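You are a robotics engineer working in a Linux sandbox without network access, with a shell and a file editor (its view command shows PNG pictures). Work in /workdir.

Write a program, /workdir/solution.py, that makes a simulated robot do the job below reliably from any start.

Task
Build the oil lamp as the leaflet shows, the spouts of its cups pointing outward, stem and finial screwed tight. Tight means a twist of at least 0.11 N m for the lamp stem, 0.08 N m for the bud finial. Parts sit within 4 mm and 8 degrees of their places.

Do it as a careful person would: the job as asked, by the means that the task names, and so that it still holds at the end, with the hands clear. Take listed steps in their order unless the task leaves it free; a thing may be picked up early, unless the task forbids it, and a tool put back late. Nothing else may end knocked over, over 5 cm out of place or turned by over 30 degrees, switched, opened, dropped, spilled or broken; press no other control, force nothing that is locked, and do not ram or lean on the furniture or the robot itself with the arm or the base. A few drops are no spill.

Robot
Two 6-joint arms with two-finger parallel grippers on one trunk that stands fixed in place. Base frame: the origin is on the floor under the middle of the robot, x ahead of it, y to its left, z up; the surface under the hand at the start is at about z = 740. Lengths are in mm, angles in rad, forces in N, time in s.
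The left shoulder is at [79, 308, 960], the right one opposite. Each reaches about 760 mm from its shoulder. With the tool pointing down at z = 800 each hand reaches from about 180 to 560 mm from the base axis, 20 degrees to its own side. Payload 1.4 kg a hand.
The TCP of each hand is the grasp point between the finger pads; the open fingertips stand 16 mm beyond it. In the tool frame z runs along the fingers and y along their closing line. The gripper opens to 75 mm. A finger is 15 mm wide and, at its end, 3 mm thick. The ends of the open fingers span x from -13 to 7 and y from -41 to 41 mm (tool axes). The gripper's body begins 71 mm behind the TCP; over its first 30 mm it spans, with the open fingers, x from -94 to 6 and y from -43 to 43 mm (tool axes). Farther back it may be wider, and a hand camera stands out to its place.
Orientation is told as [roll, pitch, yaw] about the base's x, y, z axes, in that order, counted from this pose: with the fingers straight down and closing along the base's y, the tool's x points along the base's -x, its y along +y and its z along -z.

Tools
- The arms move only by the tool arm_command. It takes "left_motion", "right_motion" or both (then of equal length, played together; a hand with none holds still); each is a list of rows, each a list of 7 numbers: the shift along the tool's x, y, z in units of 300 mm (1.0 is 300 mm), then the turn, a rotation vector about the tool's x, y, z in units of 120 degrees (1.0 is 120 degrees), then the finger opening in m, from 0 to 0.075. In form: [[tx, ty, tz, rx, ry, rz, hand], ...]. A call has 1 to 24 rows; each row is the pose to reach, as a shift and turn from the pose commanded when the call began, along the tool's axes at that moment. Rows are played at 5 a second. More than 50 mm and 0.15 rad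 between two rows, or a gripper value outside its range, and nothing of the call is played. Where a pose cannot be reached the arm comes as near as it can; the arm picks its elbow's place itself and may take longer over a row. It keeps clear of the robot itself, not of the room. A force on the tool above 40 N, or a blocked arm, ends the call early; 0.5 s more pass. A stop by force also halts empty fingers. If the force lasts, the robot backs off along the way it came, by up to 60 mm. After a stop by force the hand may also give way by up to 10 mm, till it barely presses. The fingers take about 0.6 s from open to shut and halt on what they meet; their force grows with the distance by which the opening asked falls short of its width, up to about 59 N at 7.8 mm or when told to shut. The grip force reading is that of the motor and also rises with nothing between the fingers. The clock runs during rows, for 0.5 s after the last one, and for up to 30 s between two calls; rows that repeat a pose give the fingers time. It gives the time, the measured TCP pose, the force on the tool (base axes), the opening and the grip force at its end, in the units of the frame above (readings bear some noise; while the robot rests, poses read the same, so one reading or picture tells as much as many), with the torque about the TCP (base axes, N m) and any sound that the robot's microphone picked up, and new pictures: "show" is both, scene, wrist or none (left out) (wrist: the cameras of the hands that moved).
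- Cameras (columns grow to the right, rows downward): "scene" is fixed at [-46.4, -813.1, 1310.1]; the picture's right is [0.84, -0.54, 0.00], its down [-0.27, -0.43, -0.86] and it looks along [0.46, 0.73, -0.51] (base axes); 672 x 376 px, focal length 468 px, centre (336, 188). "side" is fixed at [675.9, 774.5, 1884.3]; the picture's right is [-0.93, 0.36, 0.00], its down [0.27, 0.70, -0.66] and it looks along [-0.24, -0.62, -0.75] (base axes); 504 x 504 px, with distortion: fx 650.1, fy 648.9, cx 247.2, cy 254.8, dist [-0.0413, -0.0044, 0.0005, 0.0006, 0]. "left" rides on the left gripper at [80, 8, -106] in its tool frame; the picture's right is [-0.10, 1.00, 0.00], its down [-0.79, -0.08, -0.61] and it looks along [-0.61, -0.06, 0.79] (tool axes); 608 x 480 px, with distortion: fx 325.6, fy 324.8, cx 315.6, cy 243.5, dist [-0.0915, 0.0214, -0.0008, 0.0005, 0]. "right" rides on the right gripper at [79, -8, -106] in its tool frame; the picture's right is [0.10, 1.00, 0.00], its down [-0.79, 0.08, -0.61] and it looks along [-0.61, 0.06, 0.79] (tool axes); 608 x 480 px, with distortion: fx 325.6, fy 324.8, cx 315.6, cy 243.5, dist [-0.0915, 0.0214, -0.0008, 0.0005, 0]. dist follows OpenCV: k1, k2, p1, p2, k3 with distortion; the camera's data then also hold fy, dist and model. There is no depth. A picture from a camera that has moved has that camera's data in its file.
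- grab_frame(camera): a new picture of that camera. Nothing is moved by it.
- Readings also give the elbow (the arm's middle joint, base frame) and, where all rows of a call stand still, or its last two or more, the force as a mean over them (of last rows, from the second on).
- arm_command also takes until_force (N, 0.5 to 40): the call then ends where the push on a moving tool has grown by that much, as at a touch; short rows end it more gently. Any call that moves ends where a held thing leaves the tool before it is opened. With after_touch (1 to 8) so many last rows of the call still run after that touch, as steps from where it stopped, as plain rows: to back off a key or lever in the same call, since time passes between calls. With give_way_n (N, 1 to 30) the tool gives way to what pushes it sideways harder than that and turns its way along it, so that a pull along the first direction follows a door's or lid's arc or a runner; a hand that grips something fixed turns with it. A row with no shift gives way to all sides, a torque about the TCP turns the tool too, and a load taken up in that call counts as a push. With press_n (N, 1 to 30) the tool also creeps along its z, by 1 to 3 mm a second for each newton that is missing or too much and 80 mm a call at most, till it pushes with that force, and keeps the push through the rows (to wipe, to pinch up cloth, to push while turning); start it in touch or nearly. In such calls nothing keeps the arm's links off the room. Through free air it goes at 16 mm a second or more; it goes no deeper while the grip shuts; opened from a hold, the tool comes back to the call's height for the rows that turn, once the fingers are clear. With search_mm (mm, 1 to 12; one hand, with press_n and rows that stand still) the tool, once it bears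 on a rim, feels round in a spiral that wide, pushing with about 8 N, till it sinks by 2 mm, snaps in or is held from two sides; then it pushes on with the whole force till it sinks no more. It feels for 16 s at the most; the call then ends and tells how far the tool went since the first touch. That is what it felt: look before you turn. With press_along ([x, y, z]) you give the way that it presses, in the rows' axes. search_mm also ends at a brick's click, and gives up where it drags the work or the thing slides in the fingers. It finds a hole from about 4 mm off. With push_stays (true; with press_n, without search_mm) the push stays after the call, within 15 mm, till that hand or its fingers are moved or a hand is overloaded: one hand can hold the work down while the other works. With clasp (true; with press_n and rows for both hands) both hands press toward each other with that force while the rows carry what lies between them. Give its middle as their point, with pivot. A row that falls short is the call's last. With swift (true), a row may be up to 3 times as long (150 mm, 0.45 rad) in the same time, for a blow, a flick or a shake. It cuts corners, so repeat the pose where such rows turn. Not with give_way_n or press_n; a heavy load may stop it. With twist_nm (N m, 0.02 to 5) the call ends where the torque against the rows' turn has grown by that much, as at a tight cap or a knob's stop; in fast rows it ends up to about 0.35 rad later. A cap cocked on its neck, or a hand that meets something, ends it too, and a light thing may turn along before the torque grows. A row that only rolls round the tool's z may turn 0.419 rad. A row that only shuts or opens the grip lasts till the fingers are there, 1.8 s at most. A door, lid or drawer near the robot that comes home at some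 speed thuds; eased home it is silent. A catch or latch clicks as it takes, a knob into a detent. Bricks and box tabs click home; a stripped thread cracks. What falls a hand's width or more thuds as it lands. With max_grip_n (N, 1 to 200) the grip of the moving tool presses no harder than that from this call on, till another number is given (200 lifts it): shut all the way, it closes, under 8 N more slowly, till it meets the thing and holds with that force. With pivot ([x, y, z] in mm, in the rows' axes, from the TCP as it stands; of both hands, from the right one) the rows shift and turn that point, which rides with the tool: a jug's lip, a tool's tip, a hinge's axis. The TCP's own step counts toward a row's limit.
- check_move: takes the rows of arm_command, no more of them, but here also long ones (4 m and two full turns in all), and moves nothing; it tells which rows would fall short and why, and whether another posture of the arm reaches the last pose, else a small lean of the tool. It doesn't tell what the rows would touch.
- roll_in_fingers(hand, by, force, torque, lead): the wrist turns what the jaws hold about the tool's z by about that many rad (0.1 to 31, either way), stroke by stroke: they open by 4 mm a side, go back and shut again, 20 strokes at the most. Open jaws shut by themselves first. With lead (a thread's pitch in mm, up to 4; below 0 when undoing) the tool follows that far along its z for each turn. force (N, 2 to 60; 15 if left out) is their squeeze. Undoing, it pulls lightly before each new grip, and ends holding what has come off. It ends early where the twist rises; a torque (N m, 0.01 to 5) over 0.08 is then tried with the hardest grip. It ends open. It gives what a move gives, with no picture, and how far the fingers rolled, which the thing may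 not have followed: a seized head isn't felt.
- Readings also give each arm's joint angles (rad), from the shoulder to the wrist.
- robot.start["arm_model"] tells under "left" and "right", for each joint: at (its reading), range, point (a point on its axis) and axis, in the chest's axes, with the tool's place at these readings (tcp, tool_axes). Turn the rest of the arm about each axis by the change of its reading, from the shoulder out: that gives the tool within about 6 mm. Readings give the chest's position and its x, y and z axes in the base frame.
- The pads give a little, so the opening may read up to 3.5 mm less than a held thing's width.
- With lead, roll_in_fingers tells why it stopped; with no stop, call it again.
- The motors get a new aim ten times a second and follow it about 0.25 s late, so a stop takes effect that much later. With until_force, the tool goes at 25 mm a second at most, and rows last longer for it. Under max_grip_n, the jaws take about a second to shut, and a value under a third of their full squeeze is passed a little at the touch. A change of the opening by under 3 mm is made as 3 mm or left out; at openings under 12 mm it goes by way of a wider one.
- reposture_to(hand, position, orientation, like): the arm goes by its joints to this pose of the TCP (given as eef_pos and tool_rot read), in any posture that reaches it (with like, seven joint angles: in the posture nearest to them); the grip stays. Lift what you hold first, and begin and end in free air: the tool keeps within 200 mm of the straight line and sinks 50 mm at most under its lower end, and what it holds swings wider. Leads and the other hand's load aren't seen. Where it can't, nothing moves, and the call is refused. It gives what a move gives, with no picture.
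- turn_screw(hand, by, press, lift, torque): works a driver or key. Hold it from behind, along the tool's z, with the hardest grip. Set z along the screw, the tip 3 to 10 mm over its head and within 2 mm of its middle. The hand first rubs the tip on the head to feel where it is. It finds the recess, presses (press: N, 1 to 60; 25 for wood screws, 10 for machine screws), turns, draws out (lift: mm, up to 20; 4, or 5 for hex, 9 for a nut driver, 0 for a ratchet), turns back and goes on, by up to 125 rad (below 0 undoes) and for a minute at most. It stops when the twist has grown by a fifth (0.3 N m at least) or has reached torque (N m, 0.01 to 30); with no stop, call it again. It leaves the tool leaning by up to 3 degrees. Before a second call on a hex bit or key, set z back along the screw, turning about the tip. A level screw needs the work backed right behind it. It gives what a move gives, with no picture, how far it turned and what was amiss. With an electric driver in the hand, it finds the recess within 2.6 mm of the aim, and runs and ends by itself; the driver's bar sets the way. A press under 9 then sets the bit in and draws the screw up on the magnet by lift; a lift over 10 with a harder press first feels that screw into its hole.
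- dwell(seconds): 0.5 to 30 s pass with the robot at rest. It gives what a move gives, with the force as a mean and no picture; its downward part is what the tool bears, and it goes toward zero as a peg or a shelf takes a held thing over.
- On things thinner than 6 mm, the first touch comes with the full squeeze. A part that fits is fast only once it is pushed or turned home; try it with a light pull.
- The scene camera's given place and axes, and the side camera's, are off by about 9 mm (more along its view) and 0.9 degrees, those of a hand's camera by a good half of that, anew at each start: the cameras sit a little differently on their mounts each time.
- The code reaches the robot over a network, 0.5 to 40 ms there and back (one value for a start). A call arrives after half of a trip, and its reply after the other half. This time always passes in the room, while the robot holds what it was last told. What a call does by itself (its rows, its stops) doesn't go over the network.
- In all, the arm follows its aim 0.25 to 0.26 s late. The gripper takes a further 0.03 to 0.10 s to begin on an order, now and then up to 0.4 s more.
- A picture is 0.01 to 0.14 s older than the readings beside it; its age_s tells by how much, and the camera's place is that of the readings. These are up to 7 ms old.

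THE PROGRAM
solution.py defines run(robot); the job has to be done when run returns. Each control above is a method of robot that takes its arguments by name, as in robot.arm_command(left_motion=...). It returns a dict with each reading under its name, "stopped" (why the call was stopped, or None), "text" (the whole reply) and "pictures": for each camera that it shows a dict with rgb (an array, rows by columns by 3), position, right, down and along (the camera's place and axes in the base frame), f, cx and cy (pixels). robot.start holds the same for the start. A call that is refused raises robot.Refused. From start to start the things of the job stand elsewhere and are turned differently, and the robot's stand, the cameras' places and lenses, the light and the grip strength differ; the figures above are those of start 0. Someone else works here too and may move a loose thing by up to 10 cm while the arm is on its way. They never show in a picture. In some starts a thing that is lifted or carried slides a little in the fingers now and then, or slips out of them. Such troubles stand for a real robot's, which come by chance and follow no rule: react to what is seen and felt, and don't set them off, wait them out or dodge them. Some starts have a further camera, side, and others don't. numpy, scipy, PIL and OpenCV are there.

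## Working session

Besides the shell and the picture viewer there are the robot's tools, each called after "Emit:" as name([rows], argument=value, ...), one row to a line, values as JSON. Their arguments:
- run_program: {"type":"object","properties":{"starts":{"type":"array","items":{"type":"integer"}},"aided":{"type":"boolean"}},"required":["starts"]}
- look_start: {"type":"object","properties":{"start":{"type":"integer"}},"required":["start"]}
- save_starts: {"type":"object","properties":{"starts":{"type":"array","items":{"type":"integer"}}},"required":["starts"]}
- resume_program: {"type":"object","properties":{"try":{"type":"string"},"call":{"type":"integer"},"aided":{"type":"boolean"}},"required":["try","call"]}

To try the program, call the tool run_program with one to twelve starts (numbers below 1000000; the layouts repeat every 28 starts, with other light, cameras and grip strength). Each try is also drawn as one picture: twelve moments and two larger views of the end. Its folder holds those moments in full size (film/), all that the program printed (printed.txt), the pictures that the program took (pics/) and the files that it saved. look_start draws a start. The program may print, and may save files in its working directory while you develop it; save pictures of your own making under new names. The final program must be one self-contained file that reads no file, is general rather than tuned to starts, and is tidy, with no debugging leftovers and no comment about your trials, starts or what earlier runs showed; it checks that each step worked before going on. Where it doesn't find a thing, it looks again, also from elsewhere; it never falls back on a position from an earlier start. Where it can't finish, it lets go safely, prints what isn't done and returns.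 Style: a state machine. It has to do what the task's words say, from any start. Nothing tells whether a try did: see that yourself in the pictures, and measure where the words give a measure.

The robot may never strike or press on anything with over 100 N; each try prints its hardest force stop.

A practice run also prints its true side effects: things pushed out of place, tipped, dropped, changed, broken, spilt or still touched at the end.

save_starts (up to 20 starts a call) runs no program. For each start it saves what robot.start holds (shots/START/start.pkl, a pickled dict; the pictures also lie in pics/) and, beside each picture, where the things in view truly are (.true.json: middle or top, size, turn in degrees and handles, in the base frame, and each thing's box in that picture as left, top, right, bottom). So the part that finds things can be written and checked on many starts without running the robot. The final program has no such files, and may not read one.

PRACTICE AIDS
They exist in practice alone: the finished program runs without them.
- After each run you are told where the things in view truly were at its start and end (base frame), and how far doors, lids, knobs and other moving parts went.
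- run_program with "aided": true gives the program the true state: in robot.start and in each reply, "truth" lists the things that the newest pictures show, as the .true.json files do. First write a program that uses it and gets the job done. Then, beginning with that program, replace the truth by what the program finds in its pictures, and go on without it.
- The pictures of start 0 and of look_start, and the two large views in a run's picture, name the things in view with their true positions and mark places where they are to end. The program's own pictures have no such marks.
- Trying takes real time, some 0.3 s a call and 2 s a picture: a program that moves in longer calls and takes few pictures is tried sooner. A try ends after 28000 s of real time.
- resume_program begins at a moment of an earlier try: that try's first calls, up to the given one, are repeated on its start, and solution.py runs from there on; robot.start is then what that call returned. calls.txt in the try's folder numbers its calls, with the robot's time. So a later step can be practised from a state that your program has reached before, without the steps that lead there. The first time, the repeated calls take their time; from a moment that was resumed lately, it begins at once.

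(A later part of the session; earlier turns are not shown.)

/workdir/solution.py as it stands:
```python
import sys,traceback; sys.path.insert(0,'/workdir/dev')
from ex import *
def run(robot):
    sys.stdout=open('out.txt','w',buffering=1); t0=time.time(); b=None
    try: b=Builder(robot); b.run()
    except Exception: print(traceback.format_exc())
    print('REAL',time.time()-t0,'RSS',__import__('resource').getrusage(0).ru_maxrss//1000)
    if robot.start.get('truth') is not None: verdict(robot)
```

```bash
cd /workdir; ls; python tools/build.py; python tools/lint.py | grep -v undefined; wc tmp/final.py; cat tools/build.py
```

```text
data
dev
mock
pics
runs
shots
solution.py
src
start0
sub.py
tmp
tools
  2393  14782 125934 tmp/final.py
import glob,sys,re
src='\n\n\n'.join(open(f).read().strip('\n') for f in sorted(glob.glob('/workdir/src/*.py')))+'\n'
open('/workdir/dev/lamp.py','w').write(src)
out=''.join(l for l in src.splitlines(True) if not l.rstrip().endswith('#DEV'))
out=re.sub(r'\n{4,}','\n\n\n',out).rstrip()+'\n'
open('/workdir/tmp/final.py','w').write(out)
if 'final' in sys.argv: open('/workdir/solution.py','w').write(out)
```

```bash
cd /workdir; sed -n 1,620p tmp/final.py
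```

```text
"""Builds the five-armed brass oil lamp.

The hand cameras find the parts by matching meshes to the edges in their pictures. The same
matching calibrates both arms, and lines a held part up with its place. Lengths are in mm,
angles in rad; poses are 4x4 matrices in the robot's base frame unless they are named otherwise.
"""
import contextlib
import copy
import functools
import time
from collections import namedtuple

import cv2
import numpy as np
from scipy.ndimage import binary_fill_holes
from scipy.optimize import least_squares
from scipy.sparse.csgraph import dijkstra
from scipy.spatial import cKDTree
from scipy.spatial.transform import Rotation

RNG = np.random.default_rng(1)
X, Y, Z = np.eye(3)
DEG = np.pi / 180


# ---------------------------------------------------------------------------------------------
# Geometry
# ---------------------------------------------------------------------------------------------

def norm(v):
    return np.linalg.norm(v, axis=-1)


def unit(v):
    return v / (norm(v)[..., None] + 1e-12)


def wrap(angle, period=2 * np.pi):
    return (angle + period / 2) % period - period / 2


def heading(v):
    return np.arctan2(v[..., 1], v[..., 0])


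def toward(angle):
    return np.stack([np.cos(angle), np.sin(angle), np.zeros_like(angle)], -1)


def frame(rotation=np.eye(3), position=(0, 0, 0)):
    rotation, position = np.asarray(rotation), np.asarray(position)
    pose = np.zeros(np.broadcast_shapes(rotation.shape[:-2], position.shape[:-1]) + (4, 4))
    pose[..., :3, :3], pose[..., :3, 3], pose[..., 3, 3] = rotation, position, 1
    return pose


def shift(*offset):
    return frame(position=offset[0] if len(offset) == 1 else offset)


def turn(vector, about=(0, 0, 0)):
    """Rotation by a rotation vector round a point."""
    rotation = Rotation.from_rotvec(np.reshape(vector, (-1, 3))).as_matrix().reshape(*np.shape(vector), 3)
    return frame(rotation, about - rotation @ np.asarray(about, float))


def spin(angle):
    return turn(np.multiply.outer(angle, Z))


def inv(pose):
    back = np.swapaxes(pose[..., :3, :3], -1, -2)
    return frame(back, -(back @ pose[..., :3, 3:])[..., 0])


def apply(pose, points):
    return np.asarray(points) @ np.swapaxes(pose[..., :3, :3], -1, -2) + (
        pose[..., None, :3, 3] if pose.ndim > 2 and np.ndim(points) > 1 else pose[..., :3, 3])


def nudge(step):
    """Pose of a small step: a shift and a rotation vector."""
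    step = np.asarray(step, float)
    return frame(Rotation.from_rotvec(step[..., 3:]).as_matrix(), step[..., :3])


def step_of(pose):
    return np.concatenate([pose[..., :3, 3], Rotation.from_matrix(pose[..., :3, :3]).as_rotvec()], -1)


def lean_of(pose):
    """Angle between a pose's z axis and the vertical."""
    return np.arccos(np.clip(pose[..., 2, 2], -1, 1))


def freedom(shifts, turns, axes=np.eye(4)):
    """Likely small steps of a body (6 x n): along and round the given axes, in the body's frame."""
    rotation, origin = axes[:3, :3], axes[:3, 3]
    basis = np.block([[rotation, np.cross(origin, rotation.T).T], [np.zeros((3, 3)), rotation]])
    size = np.r_[np.broadcast_to(shifts, 3), np.broadcast_to(turns, 3)]
    return (basis * size)[:, size > 0]


# ---------------------------------------------------------------------------------------------
# Meshes
# ---------------------------------------------------------------------------------------------

def loft(rings, cap=False):
    """Skin over rings of points that run counter-clockwise as seen from the last ring."""
    rings = np.asarray(rings, float)
    count, size = rings.shape[:2]
    i, j = np.mgrid[:count - 1, :size]
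    a, b = i * size + j, i * size + (j + 1) % size
    faces = [np.stack(corners, -1).reshape(-1, 3) for corners in ((a, b, b + size), (a, b + size, a + size))]
    if cap:
        k = np.arange(1, size - 1)
        faces += [np.c_[0 * k, k + 1, k], np.c_[0 * k, k, k + 1] + (count - 1) * size]
    return rings.reshape(-1, 3), np.concatenate(faces)


def lathe(profile, sides=32, at=(0, 0, 0)):
    """Turned body from a profile of (radius, height)."""
    around = toward(np.arange(sides) * 2 * np.pi / sides)
    return loft([max(r, 0.01) * around + z * Z + at for r, z in profile])


def rectangle(x0, x1, half_width, z):
    return np.array([[x0, -half_width, z], [x1, -half_width, z], [x1, half_width, z], [x0, half_width, z]])


def block(x0, x1, half_width, z0, z1):
    return loft([rectangle(x0, x1, half_width, z0), rectangle(x0, x1, half_width, z1)], cap=True)


def ribbon(path, thickness, width):
    """Bar of rectangular section along a path in the xz plane."""
    path = np.insert(np.asarray(path, float), 1, 0, axis=1)
    across = np.cross(unit(np.gradient(path, axis=0)), Y) * np.reshape(thickness, (-1, 1)) / 2
    side = Y * width / 2
    return loft(np.stack([path - across - side, path - across + side,
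                          path + across + side, path + across - side], 1), cap=True)


def thinned(points, spacing):
    return points[np.unique(np.round(points / spacing), axis=0, return_index=True)[1]]


class Shape:
    """Triangle mesh that tells which of its edges show from a viewpoint."""

    def __init__(self, meshes, lines=(), crease=55, brass=True):
        starts = np.cumsum([0] + [len(points) for points, _ in meshes])
        self.points = np.concatenate([points for points, _ in meshes])
        self.faces = np.concatenate([faces + start for (_, faces), start in zip(meshes, starts)])
        self.lines = np.array(lines, float).reshape(-1, 2, 3)
        self.brass = brass
        self.centre = (self.points.min(0) + self.points.max(0)) / 2
        self.radius = norm(self.points - self.centre).max()
        corners = self.points[self.faces]
        self.normals = unit(np.cross(corners[:, 1] - corners[:, 0], corners[:, 2] - corners[:, 0]))
        self.levels = (self.normals * corners[:, 0]).sum(1)
        edges = np.sort(np.stack([self.faces, np.roll(self.faces, -1, 1)], -1).reshape(-1, 2), 1)
        order = np.lexsort(edges.T)
        shared = np.flatnonzero((np.diff(edges[order], axis=0) == 0).all(1))
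        sides = np.c_[order[shared], order[shared + 1]] // 3
        bend = np.prod(self.normals[sides], axis=1).sum(1)
        bent = bend < 0.9999
        self.edges, self.sides = edges[order[shared[bent]]], sides[bent]
        self.sharp = bend[bent] < np.cos(crease * DEG)

    def scatter(self, spacing):
        """Points about that far apart all over the surface."""
        corners = self.points[self.faces]
        area = norm(np.cross(corners[:, 1] - corners[:, 0], corners[:, 2] - corners[:, 0]))
        faces = RNG.choice(len(area), int(4 * area.sum() / spacing ** 2), p=area / area.sum())
        points = np.r_[self.points, (RNG.dirichlet([1, 1, 1], len(faces))[..., None] * corners[faces]).sum(1)]
        return thinned(points, spacing)

    def skin(self):
        return self.scatter(4 if self.radius < 150 else 10)

    def fine_skin(self):
        return self.scatter(2)

    def outline(self, eye, spacing):
        """Points on silhouettes and creases, the edges' directions, and silhouettes' outward normals."""
        a, b = (self.normals @ eye > self.levels)[self.sides].T
        shown = np.flatnonzero((a != b) | (a & self.sharp))
        ends = np.concatenate([self.points[self.edges[shown]], self.lines])
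        outward = np.concatenate([self.normals[self.sides[shown]].sum(1) * (a != b)[shown, None],
                                  np.zeros((len(self.lines), 3))])
        along, ray = ends[:, 1] - ends[:, 0], ends.mean(1) - eye
        size = norm(np.cross(along, ray)) / (ray * ray).sum(1) / spacing
        total = np.cumsum(size)
        marks = np.arange(0.5, total[-1])
        i = np.searchsorted(total, marks)
        part = 1 - (total[i] - marks) / size[i]
        return ends[i, 0] + along[i] * part[:, None], unit(along[i]), outward[i]

    def hides(self, eye, points, depth=0.35):
        """Which of the points lie behind the mesh."""
        hidden = norm(np.cross(unit(points - eye), self.centre - eye)) < self.radius
        if hidden.any():
            facing = self.normals @ eye > self.levels
            corners = (self.points[self.faces[facing]] - eye).astype(np.float32)
            rays = (points[hidden] - eye).astype(np.float32)
            hit = rays @ self.normals[facing].T.astype(np.float32) < (
                self.levels[facing] - self.normals[facing] @ eye - depth).astype(np.float32)
            for i in range(3):
                hit &= rays @ np.cross(corners[:, i], corners[:, (i + 1) % 3]).T <= 0
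            hidden[hidden] = hit.any(1)
        return hidden


# ---------------------------------------------------------------------------------------------
# The lamp's parts and the gripper
# ---------------------------------------------------------------------------------------------

TABLE, BOARD = 740.0, 749.0
HUB_TOP, SLOT_RADIUS, STUD_TOP = 78.2, 19.5, 113.0
PEG_AT, PAN_TOP, PEG_TOP = 72.3, 5.6, 14.2
SLOTS = np.arange(5) * 72 * DEG
ON_PEG = shift(PEG_AT, 0, PAN_TOP - 0.6)

# Sections of a finger: z, front x, back x, thickness, and how far it stands back from the pad.
FINGER = np.array([(-61.85, 6.04, -90, 21.7, 4.2), (-47.1, 6.67, -61.1, 19.4, 2.95), (-10.7, 6.11, -29.75, 6.65, 1.05),
                   (2.77, 6.48, -16.46, 4.95, 0), (16, 6.24, -4.38, 2.77, 0)])


def base_shape():
    body = lathe([(0, 0), (62, 0), (62, 8.9), (21, 26), (12.5, 40), (12.5, 42), (15.8, 45), (15.8, 48), (12, 52),
                  (12, 61.2), (30, 61.2), (30, HUB_TOP), (11, HUB_TOP), (11, 86.8), (3.1, 86.8),
                  (3.1, STUD_TOP), (0, STUD_TOP)], 48)
    mouths = [apply(spin(angle), rectangle(14.85, 25.05, 4.12, HUB_TOP + 0.01)) for angle in SLOTS]
    return Shape([body], [(mouth[i - 1], mouth[i]) for mouth in mouths for i in range(4)], crease=60)


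def arm_shape():
    """The origin is where the tenon meets the shoulder, and x runs out to the peg."""
    bar = ribbon([(-4.7, 4.1), (7.5, 4.1), (10.5, 4.1), (13.6, 3.9), (16.7, 2.9), (19.4, 1), (21.3, -1.3), (23, -4),
                  (24.8, -7), (27.3, -10.7), (30.4, -14.2), (34.2, -17.2), (38.5, -19.1), (43, -20), (47.8, -20.2),
                  (52.5, -19.6), (57, -18.2), (61.2, -16.2), (64.9, -13.3), (68.2, -9.7), (70.6, -5.9),
                  (71.6, -2.5), (71.6, 3.6)], 8.15, 8.15)
    scroll = lathe([(4.2, -4.1), (7.6, -4.1), (7.6, 4.1), (4.2, 4.1), (4.2, -4.1)], 20)
    return Shape([bar, (apply(shift(47.3, 0, -10) @ turn(X * np.pi / 2), scroll[0]), scroll[1]),
                  lathe([(0, 1.6), (5, 1.6), (11, 3.6), (11, PAN_TOP), (0, PAN_TOP)], 24, (PEG_AT, 0, 0)),
                  block(PEG_AT - 3.25, PEG_AT + 3.25, 3.25, PAN_TOP, PEG_TOP), block(-4.7, 4.9, 3.9, -15.5, 0.5)])


def cup_shape():
    """The spout points along x."""
    angles = np.r_[np.arange(-40, 40, 5), np.arange(40, 320, 10)] * DEG
    spout = 7.5 * np.exp(-(wrap(angles) / (17.6 * DEG)) ** 2)
    profile = [(0.01, 0, 0), (10.75, 0, 0), (10.75, 8.2, 0), (20.25, 18.1, 0.36), (21, 27, 1), (19.3, 27, 1),
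               (18.55, 19.1, 0.36), (14, 15, 0), (0.01, 15, 0)]
    return Shape([loft([(r + part * spout)[:, None] * toward(angles) + z * Z for r, z, part in profile])])


def finger_shape(opening):
    points, faces = loft([np.array([[back, 0, z], [front, 0, z], [front, thick, z], [back, min(thick, 6), z]])
                          + Y * (opening / 2 + relief) for z, front, back, thick, relief in FINGER], cap=True)
    return Shape([(points, faces), (points * [1, -1, 1], faces[:, ::-1])], crease=60, brass=False)


BASE, ARM, CUP = base_shape(), arm_shape(), cup_shape()
COLLAR = Shape([lathe([(4.3, 0), (26.2, 0), (26.2, 2.7), (12.9, 5.4), (12.2, 16), (4.3, 16), (4.3, 0)])])
DISH = Shape([lathe([(3.1, 0), (24, 0), (42.1, 12.8), (27, 4), (9.7, 2.9), (8.9, 24), (3.1, 24), (3.1, 0)], 48)])
STEM = Shape([lathe([(0, 0), (12.9, 0), (12.9, 14.1), (8, 17.7), (11.8, 28), (11.8, 30.3), (6.9, 46.1), (6.8, 51.1),
                     (10.9, 54), (10.9, 57.2), (2.6, 57.2), (2.6, 88.8), (1.8, 89.7), (0, 89.7)], 24)])
FINIAL = Shape([lathe([(0, 0), (11, 0), (11, 10.9), (6.4, 13.2), (6.4, 14.6), (10.8, 22.3), (10.8, 25.2), (0.3, 43),
                       (0, 43)], 24)])
# The room that the finished lamp takes above its foot, however it is turned.
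CROWN = Shape([lathe([(12, 54), (75, 54), (103, 80), (120, 111), (71, 111), (71, 92), (26, 92), (13, 103), (13, 160),
                      (42, 172), (9, 184), (0, 193)])])


# ---------------------------------------------------------------------------------------------
# How each kind of part lies, is held and is seated
# ---------------------------------------------------------------------------------------------

DOWN = np.diag([-1.0, 1.0, -1.0, 1.0])
ROLLS = np.arange(-180, 180, 15) * DEG
BRASS_WEIGHT = 8.3e-5


def standing(place):
    """Pose of the base on the board, from its place (x, y, turn)."""
    return shift(place * [1, 1, 0] + BOARD * Z) @ spin(place[..., 2])


def place_of(pose):
    return np.r_[apply(pose, 70 * Z)[:2], heading(pose[:3, 0])]


def hold(point, pitch, beyond):
    """Tool pose in a part's frame, leaning toward -x, with the fingertips so far beyond the point.

    The camera is on the tool's lower side where the pitch (in degrees) is above 0, else on its upper side.
    """
    return shift(point) @ spin(np.pi * (pitch < 0)) @ turn(-pitch * DEG * Y) @ DOWN @ shift(1.5, 0, beyond - 16)


def holds_above(point, width, drop, pitches):
    """Holds whose lowest fingertip corner stays that far under the point: (pose, width, cost in fitting)."""
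    return [(hold(point, p, min(drop, (drop - 6.3 * abs(np.sin(p * DEG))) / np.cos(p * DEG))), width, (p / 25) ** 2)
            for p in pitches]


def holds_across(point, width, pitches):
    """Holds on a part that lies on its side.

    The steeper ones serve only to lay it elsewhere. A camera on the upper side looks along the part and sees it badly.
    """
    return [(hold(point, side * p, 6.5), width, cost if p < 50 else np.inf)
            for p in pitches for side, cost in ((1, 1.5), (-1, 7))]


def pan_holds():
    """Holds across an arm's pan, for an arm that lies on its side or stands far off."""
    slants = [(90, side * p) for p in (32, 39, 46, 62, 78, 100) for side in (1, -1)] + [(30, 51), (30, 56)]
    return [(shift(PEG_AT, 0, 4.6) @ spin(way * azimuth * DEG) @ hold((0, 0, 0), p, 7), 22,
             2.5 if abs(p) < 50 else np.inf) for azimuth, p in slants for way in (1, -1)]


def tipped(*leans):
    return turn(np.multiply.outer(leans, Y) * DEG)


class Kind:
    """A kind of part: its seats on the lamp, how it may lie, and the holds that the fingers can take on it.

    From the mouth of its seat the part's tip sinks by depth, of which thread is screwed; below home it is in.
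    Rests are the turns in which it can be set down, and falls those in which it may be found besides.
    Rolls are the turns of a hold round the part's axis, with their costs; without them the part is round.
< truncated lines 337-351 >
...aces]).sum()) / 6 * BRASS_WEIGHT

    def tip_offset(self, pose):
        """How far the tip is from its place, for a pose in the seat's frame."""
        return apply(pose, self.tip) - self.tip

    def resting(self, turns, spots):
        """Poses with these turns in which the part's middle is over the spots and it touches their level."""
        lowest = (turns[..., 2, :3] @ self.shape.points.T).min(-1)
        middle = apply(turns, self.shape.centre)
        return shift(spots - middle * [1, 1, 0] - lowest[..., None] * Z) @ turns


PITCHES, STEEP, ACROSS = (0, 5, 10, 15, 20, 25, 30, 38), (0, 8, 16, 24, 32, 42), (40, 44, 48, 70, 90, 110, 122)
BASES = Kind("base", BASE, holds_above((0, 0, 70), 60, 8, PITCHES + (46,)))
ARMS = Kind("arm", ARM, holds_above((5.5, 0, 6), 8.2, 4.5, PITCHES + (46,)) + pan_holds(),
            spin(SLOTS) @ shift(SLOT_RADIUS, 0, HUB_TOP), 15.4, tip=(0, 0, -15.5),
            rests=[*tipped(-2.5) @ turn(np.outer([1, -1], X) * 78.5 * DEG), *tipped(-10)], rolls=([0.0], [0.0]))
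COLLARS = Kind("collar", COLLAR, holds_above((0, 0, 14), 25, 7.5, PITCHES + (-15, -30, 46)), shift(0, 0, 86.8), 26.2,
               rests=tipped(0), falls=tipped(180))
STEMS = Kind("stem", STEM, holds_above((0, 0, 29), 23.6, 10, STEEP) + holds_across((0, 0, 29), 23.6, ACROSS),
             shift(0, 0, 102.8), 10.2, 4, rests=tipped(0, 92.7), waist=29)
CUPS = Kind("cup", CUP,
            holds_above((0, 0, 24), 42, 11, PITCHES + (-15, -30, -38)) + holds_across((0, 0, 23), 42, (48, 65, 90)),
            ARMS.seats @ ON_PEG, 8.6, rests=tipped(0, 62),
            falls=[*tipped(62) @ spin(np.array([-45, 45, -100, 100, 180]) * DEG), *tipped(180)],
            rolls=(ROLLS, 0.3 * np.sin(ROLLS) ** 2 + 8 * np.sin(ROLLS) ** 8), waist=21)
DISHES = Kind("dish", DISH, holds_above((0, 0, 18), 18.3, 11, PITCHES + (-15, -30, 46)), shift(0, 0, 160), 32.8,
              rests=tipped(0), falls=tipped(165))
FINIALS = Kind("finial", FINIAL, holds_above((0, 0, 17), 22, 13, STEEP) + holds_across((0, 0, 21), 22, ACROSS),
               shift(0, 0, 184), 8.6, 5.5, rests=tipped(0, 90), waist=21)
LEANS = np.array([spin(k * 2 * np.pi / count) @ tipped(lean)[0]
                  for lean, count in ((0, 1), (22, 6), (45, 10), (68, 12)) for k in range(count)])
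SLANTS = spin(ROLLS)[:, None] @ np.array([hold((0, 0, 0), p, 6.5) for p in (-43, -36, -25, 0, 25, 36, 43, 46, 48)])
LEAFLET_ORDER = (ARMS, COLLARS, STEMS, CUPS, DISHES, FINIALS)


@functools.lru_cache(64)
def gripper_balls(opening):
    """Balls (x, y, z, radius) that fill the gripper, its camera and the wrist."""
    balls = []
    for z in (14, 8, 1, -8, -19, -32, -47, -58):
        _, front, back, thick, relief = (np.interp(z, FINGER[:, 0], column) for column in FINGER.T)
        radius = max(thick / 2, 2)
        count = int((front - back) / (2 * radius + 4)) + 1
        for x, r in np.linspace([front - radius, radius], [back + min(radius, 4), min(radius, 4)], count + 1):
            balls += [(x, side * (opening / 2 + relief + r), z, r) for side in (1, -1)]
    balls += [(x, y, -87, 20) for x in (-76, -44, -12) for y in (-36, 0, 36)]
    balls += [(-44, 0, -125, 36), (-44, 0, -180, 38), (-44, 0, -235, 50), (15, 0, -120, 14), (48, 0, -120, 14),
              (87, 0, -116, 21)]
    return np.array(balls)


# ---------------------------------------------------------------------------------------------
# Matching meshes to pictures
# ---------------------------------------------------------------------------------------------

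Fit = namedtuple("Fit", "pose score information count")
Materials = namedtuple("Materials", "felt white metal hidden")


class View:
    """A picture with its camera model and the camera's pose."""

    def __init__(self, picture):
        self.rgb = picture["rgb"]
        self.size = np.array(self.rgb.shape[1::-1])
        self.focal = np.array([picture["f"], picture.get("fy", picture["f"])])
        self.middle = np.array([picture["cx"], picture["cy"]]) - 0.5
        self.dist = np.array(picture.get("dist", np.zeros(5)), float)
        axes = Rotation.from_matrix(np.c_[picture["right"], picture["down"], picture["along"]])
        self.pose = self.given = frame(axes.as_matrix(), picture["position"])
        self.hand = self.joints = self.tool = self.opening = None
        self.blockers = []
        self.last_row = self.size[1]

    def tints(self):
        """How red, how yellow and how light each pixel is."""
        soft = cv2.GaussianBlur(self.rgb.astype(np.float32), (0, 0), 0.7)
        return *(np.log((soft[..., k] + 10) / (soft[..., k + 1] + 10)) for k in (0, 1)), soft[..., 1]

    @functools.lru_cache(3)
    def features(self):
        """The channels in which edges are sought."""
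        _, yellow, light = self.tints()
        yellow = np.minimum(yellow + 0.5 * np.clip((light - 205) / 30, 0, 1), 0.5)
        return np.dstack([cv2.GaussianBlur(16 * np.sqrt(self.rgb.astype(np.float32) + 8), (0, 0), 0.7), 130 * yellow])

    def pixels(self, local):
        """Pixels of points given in the camera's frame."""
        depth = np.maximum(local[..., 2], 1)
        x, y = local[..., 0] / depth, local[..., 1] / depth
        k1, k2, p1, p2, k3 = self.dist
        r = np.minimum(x * x + y * y, 4)
        gain = 1 + r * (k1 + r * (k2 + r * k3))
        return np.stack([x * gain + 2 * p1 * x * y + p2 * (r + 2 * x * x),
                         y * gain + 2 * p2 * x * y + p1 * (r + 2 * y * y)], -1) * self.focal + self.middle

    def project(self, points):
        return self.pixels(apply(inv(self.pose), points))

    def inside(self, pixels, margin=4):
        return (pixels > margin).all(-1) & (pixels < [self.size[0] - 1 - margin, self.last_row - 1 - margin]).all(-1)

    def on_plane(self, pixels, z):
        """Where the rays through these pixels meet a level plane."""
        matrix = np.r_[np.c_[np.diag(self.focal), self.middle], [Z]]
        flat = cv2.undistortPoints(np.array(pixels, float).reshape(-1, 1, 2), matrix, self.dist)[:, 0]
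        rays = np.c_[flat, np.ones(len(flat))] @ self.pose[:3, :3].T
        return self.pose[:3, 3] + rays * (z - self.pose[2, 3]) / np.minimum(rays[:, 2:], -0.02)

    def silhouette(self, shapes):
        """Mask of the pixels that these (shape, pose) cover."""
        mask = np.zeros(self.rgb.shape[:2], np.uint8)
        for shape, pose in shapes:
            local = apply(inv(self.pose) @ pose, shape.points)
            facing = shape.normals @ apply(inv(pose), self.pose[:3, 3]) > shape.levels
            faces = shape.faces[facing & (local[shape.faces, 2] > 20).all(1)]
            for corners in np.round(4 * self.pixels(local)).clip(-1e5, 1e5).astype(np.int32)[faces]:
                cv2.fillConvexPoly(mask, corners, 1, shift=2)
        return mask > 0

    def materials(self):
        red, yellow, light = self.tints()
        felt = (red > 0.27) & (yellow < 0.1) & (light > 35)
        yellow -= np.median(yellow[felt]) + 0.02 if felt.sum() > 5000 else 0
        hidden = grown(self.silhouette(self.blockers), 4)
        hidden[self.last_row:] = True
        white = (light > 150) & (yellow < 0.13) & (red < 0.13)
        brass = ((yellow > 0.33) | (yellow - red > 0.15) & (yellow > 0.2)) & (light > 40)
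        mirrored = (yellow > 0.17) & (red > 0.42) | (light > 190) & (red < 0.1)
        metal = grown(grown(brass | mirrored, 2), -2)
        return Materials(*(mask & ~hidden for mask in (felt, white, metal)), hidden)

    def ground_of(self, mask, z, stride=3):
        """Points on a level plane that the mask's pixels show."""
        pixels = np.argwhere(mask[::stride, ::stride])[:, ::-1] * stride
        return self.on_plane(pixels, z) if len(pixels) else np.zeros((0, 3))

    def sample(self, mask, points):
        """The mask's values where these points show; False outside the picture."""
        pixels = self.project(points)
        columns, rows = np.round(pixels.clip(0, self.size - 1)).astype(int).T
        return mask[rows, columns] & self.inside(pixels)


def grown(mask, pixels):
    disc = cv2.getStructuringElement(cv2.MORPH_ELLIPSE, (2 * abs(pixels) + 1,) * 2)
    return (cv2.dilate if pixels > 0 else cv2.erode)(mask.astype(np.uint8), disc) > 0


def blobs(mask, least):
    """The mask's connected pieces of at least so many pixels, the largest first."""
    _, labels, stats, _ = cv2.connectedComponentsWithStats(mask.astype(np.uint8))
    return [labels == k + 1 for k in np.argsort(-stats[1:, 4]) if stats[k + 1, 4] >= least]


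class Contour:
    """The edges that a view should show of a shape, or of a rigid group of (shape, pose), and those it does show."""

    def __init__(self, view, body, pose, others=(), spacing=3):
        self.view, self.local = view, inv(view.pose) @ pose
        members = [(body, np.eye(4))] if isinstance(body, Shape) else body
        eye = inv(self.local)[:3, 3]
        outlines = [(place, *shape.outline(apply(inv(place), eye), spacing / view.focal[0]))
                    for shape, place in members]
        points = np.concatenate([apply(place, points) for place, points, _, _ in outlines])
        along = np.concatenate([along @ place[:3, :3].T for place, _, along, _ in outlines])
        outward = np.concatenate([outward @ place[:3, :3].T for place, _, _, outward in outlines])
        seen = apply(self.local, points)
        keep = (seen[:, 2] > 20) & view.inside(view.pixels(seen))
        for shape, place in [*members, *((other, inv(pose) @ place) for other, place in [*view.blockers, *others])]:
            back = inv(place)
            keep[keep] = ~shape.hides(apply(back, eye), apply(back, points[keep]))
        self.points, self.seen = points[keep], seen[keep]
        self.pixels = view.pixels(self.seen)
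        self.normals = unit(self.motion(along[keep])) @ [[0, -1], [1, 0]]
        side = (self.motion(outward[keep]) * self.normals).sum(1)
        self.normals[side < 0] *= -1
        self.rim = (side != 0) & members[0][0].brass

    def __len__(self):
        return len(self.points)

    def motion(self, directions):
        return (self.view.pixels(self.seen + 0.01 * directions @ self.local[:3, :3].T) - self.pixels) / 0.01

    def jacobian(self):
        """Pixels across the edge for each unit of a small step of the shape."""
        slide = np.stack([(self.motion(axis) * self.normals).sum(1) for axis in (X, Y, Z)], 1)
        return np.c_[slide, np.cross(self.points, slide)]

    def edges(self, reach):
        """Offsets and weights of the picture's edges across the contour; brass ending counts most."""
        offsets = np.arange(-reach - 0.5, reach + 0.75, 0.5)
        grid = self.pixels[:, None] + offsets[:, None] * self.normals[:, None]
        sideways = (self.normals @ [[0, 1], [-1, 0]])[:, None]
        values = sum(cv2.remap(self.view.features(), (grid + k * sideways).astype(np.float32), None,
                               cv2.INTER_LINEAR, borderMode=cv2.BORDER_REPLICATE) for k in (-1.2, 0, 1.2)) / 3
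        slope = values[:, 2:] - values[:, :-2]
        fading = np.maximum(-slope[..., 3], 0) * self.rim[:, None]
        strength = np.hypot(norm(slope[..., :3]), fading)
        a, b, c, fading = strength[:, :-2], strength[:, 1:-1], strength[:, 2:], fading[:, 1:-1]
        peak = (b > a) & (b >= c)
        offsets = offsets[2:-2] + 0.25 * peak * (a - c) / np.minimum(a - 2 * b + c, -1e-6)
        plain = np.where(self.rim[:, None], 0.6, 1)
        weights = peak * b * b / (b * b + 100) * (plain + (1 - plain) * fading ** 2 / (fading ** 2 + 64))
        best = np.argsort(-weights, 1)[:, :max(4, int(0.8 * reach))]
        return np.take_along_axis(offsets, best, 1), np.take_along_axis(weights, best, 1)


def nearest_edges(offsets, weights, guess, blur):
    """Expected offset of each contour point, and how far it can be trusted."""
    likely = weights * np.exp(-0.5 * ((offsets - guess[:, None]) / blur) ** 2)
    total = likely.sum(1)
    trust = total / (total + 0.15) * np.minimum(2 * likely.max(1) + 0.2, 1)
    return (likely * offsets).sum(1) / (total + 1e-9), 0.3 * trust / blur ** 2


def agreement(offsets, weights, guess=0, blur=0.8):
    return (weights * np.exp(-0.5 * ((offsets - np.reshape(guess, (-1, 1))) / blur) ** 2)).max(1)


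def search(contour, modes):
    """Best mix of the modes for a contour, by a swarm that narrows step by step."""
    effect = contour.jacobian() @ modes
    reach = float(np.clip(np.ceil(2.5 * norm(effect).max()), 5, 45))
    offsets, weights = (part.astype(np.float32) for part in contour.edges(reach))
    grid = np.arange(-reach, reach + 0.1, 0.25, dtype=np.float32)
    rows = np.arange(len(effect), dtype=np.int32) * len(grid)
    size = modes.shape[1]
    shake = np.linalg.cholesky(np.linalg.inv(effect.T @ effect / len(effect) + 4 * np.eye(size)))
    swarm = RNG.normal(size=(min(3000, 40 * 3 ** size), size))
    for blur, keep, children in ((2.0, 80, 10), (1.4, 50, 10), (1.0, 25, 14), (0.8, 8, 25), (0.7, 1, 0)):
        table = functools.reduce(np.maximum, (weight[:, None] * np.exp(-0.5 * ((offset[:, None] - grid) / blur) ** 2)
                                              for offset, weight in zip(offsets.T, weights.T)))
        table[:, [0, -1]] = 0
        for spread in (0.5, 0.35):
            moved = swarm.astype(np.float32) @ effect.T.astype(np.float32)
            cells = np.clip((moved + reach) * 4 + 0.5, 0, len(grid) - 1).astype(np.int32) + rows
            merit = table.ravel()[cells].mean(1) - 0.004 * (swarm ** 2).sum(1)
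            swarm = swarm[np.argsort(-merit)[:keep]]
            jitter = RNG.normal(size=(len(swarm) * children, size)) @ shake.T * blur * spread
            swarm = np.concatenate([swarm, np.repeat(swarm, children, 0) + jitter])
    return swarm[0]


def fit(view, body, guess, modes, others=(), searches=1):
    """Pose of a body near a guess, where modes (see freedom) tell how far off the guess may be."""
    mix = np.zeros(modes.shape[1])
    for attempt in range(searches):
        contour = Contour(view, body, guess @ nudge(modes @ mix), others, 4)
        if len(contour) >= 10:
            mix += search(contour, modes / 2 ** attempt) / 2 ** attempt
    for blur in (1.2, 0.9, 0.7):
        contour = Contour(view, body, guess @ nudge(modes @ mix), others)
        if len(contour) < 10:
            return Fit(guess, 0.0, np.zeros((6, 6)), 0)
        offsets, weights = contour.edges(4)
        jacobian = contour.jacobian()
        effect, change = jacobian @ modes, np.zeros(len(mix))
        for _ in range(6):
            wanted, trust = nearest_edges(offsets, weights, effect @ change, blur)
            change = np.linalg.solve((effect.T * trust) @ effect + np.eye(len(mix)), effect.T @ (trust * wanted) - mix)
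        mix += change
    score = agreement(offsets, weights, effect @ change).mean()
    return Fit(guess @ nudge(modes @ mix), score, (jacobian.T * trust) @ jacobian, len(contour))
```

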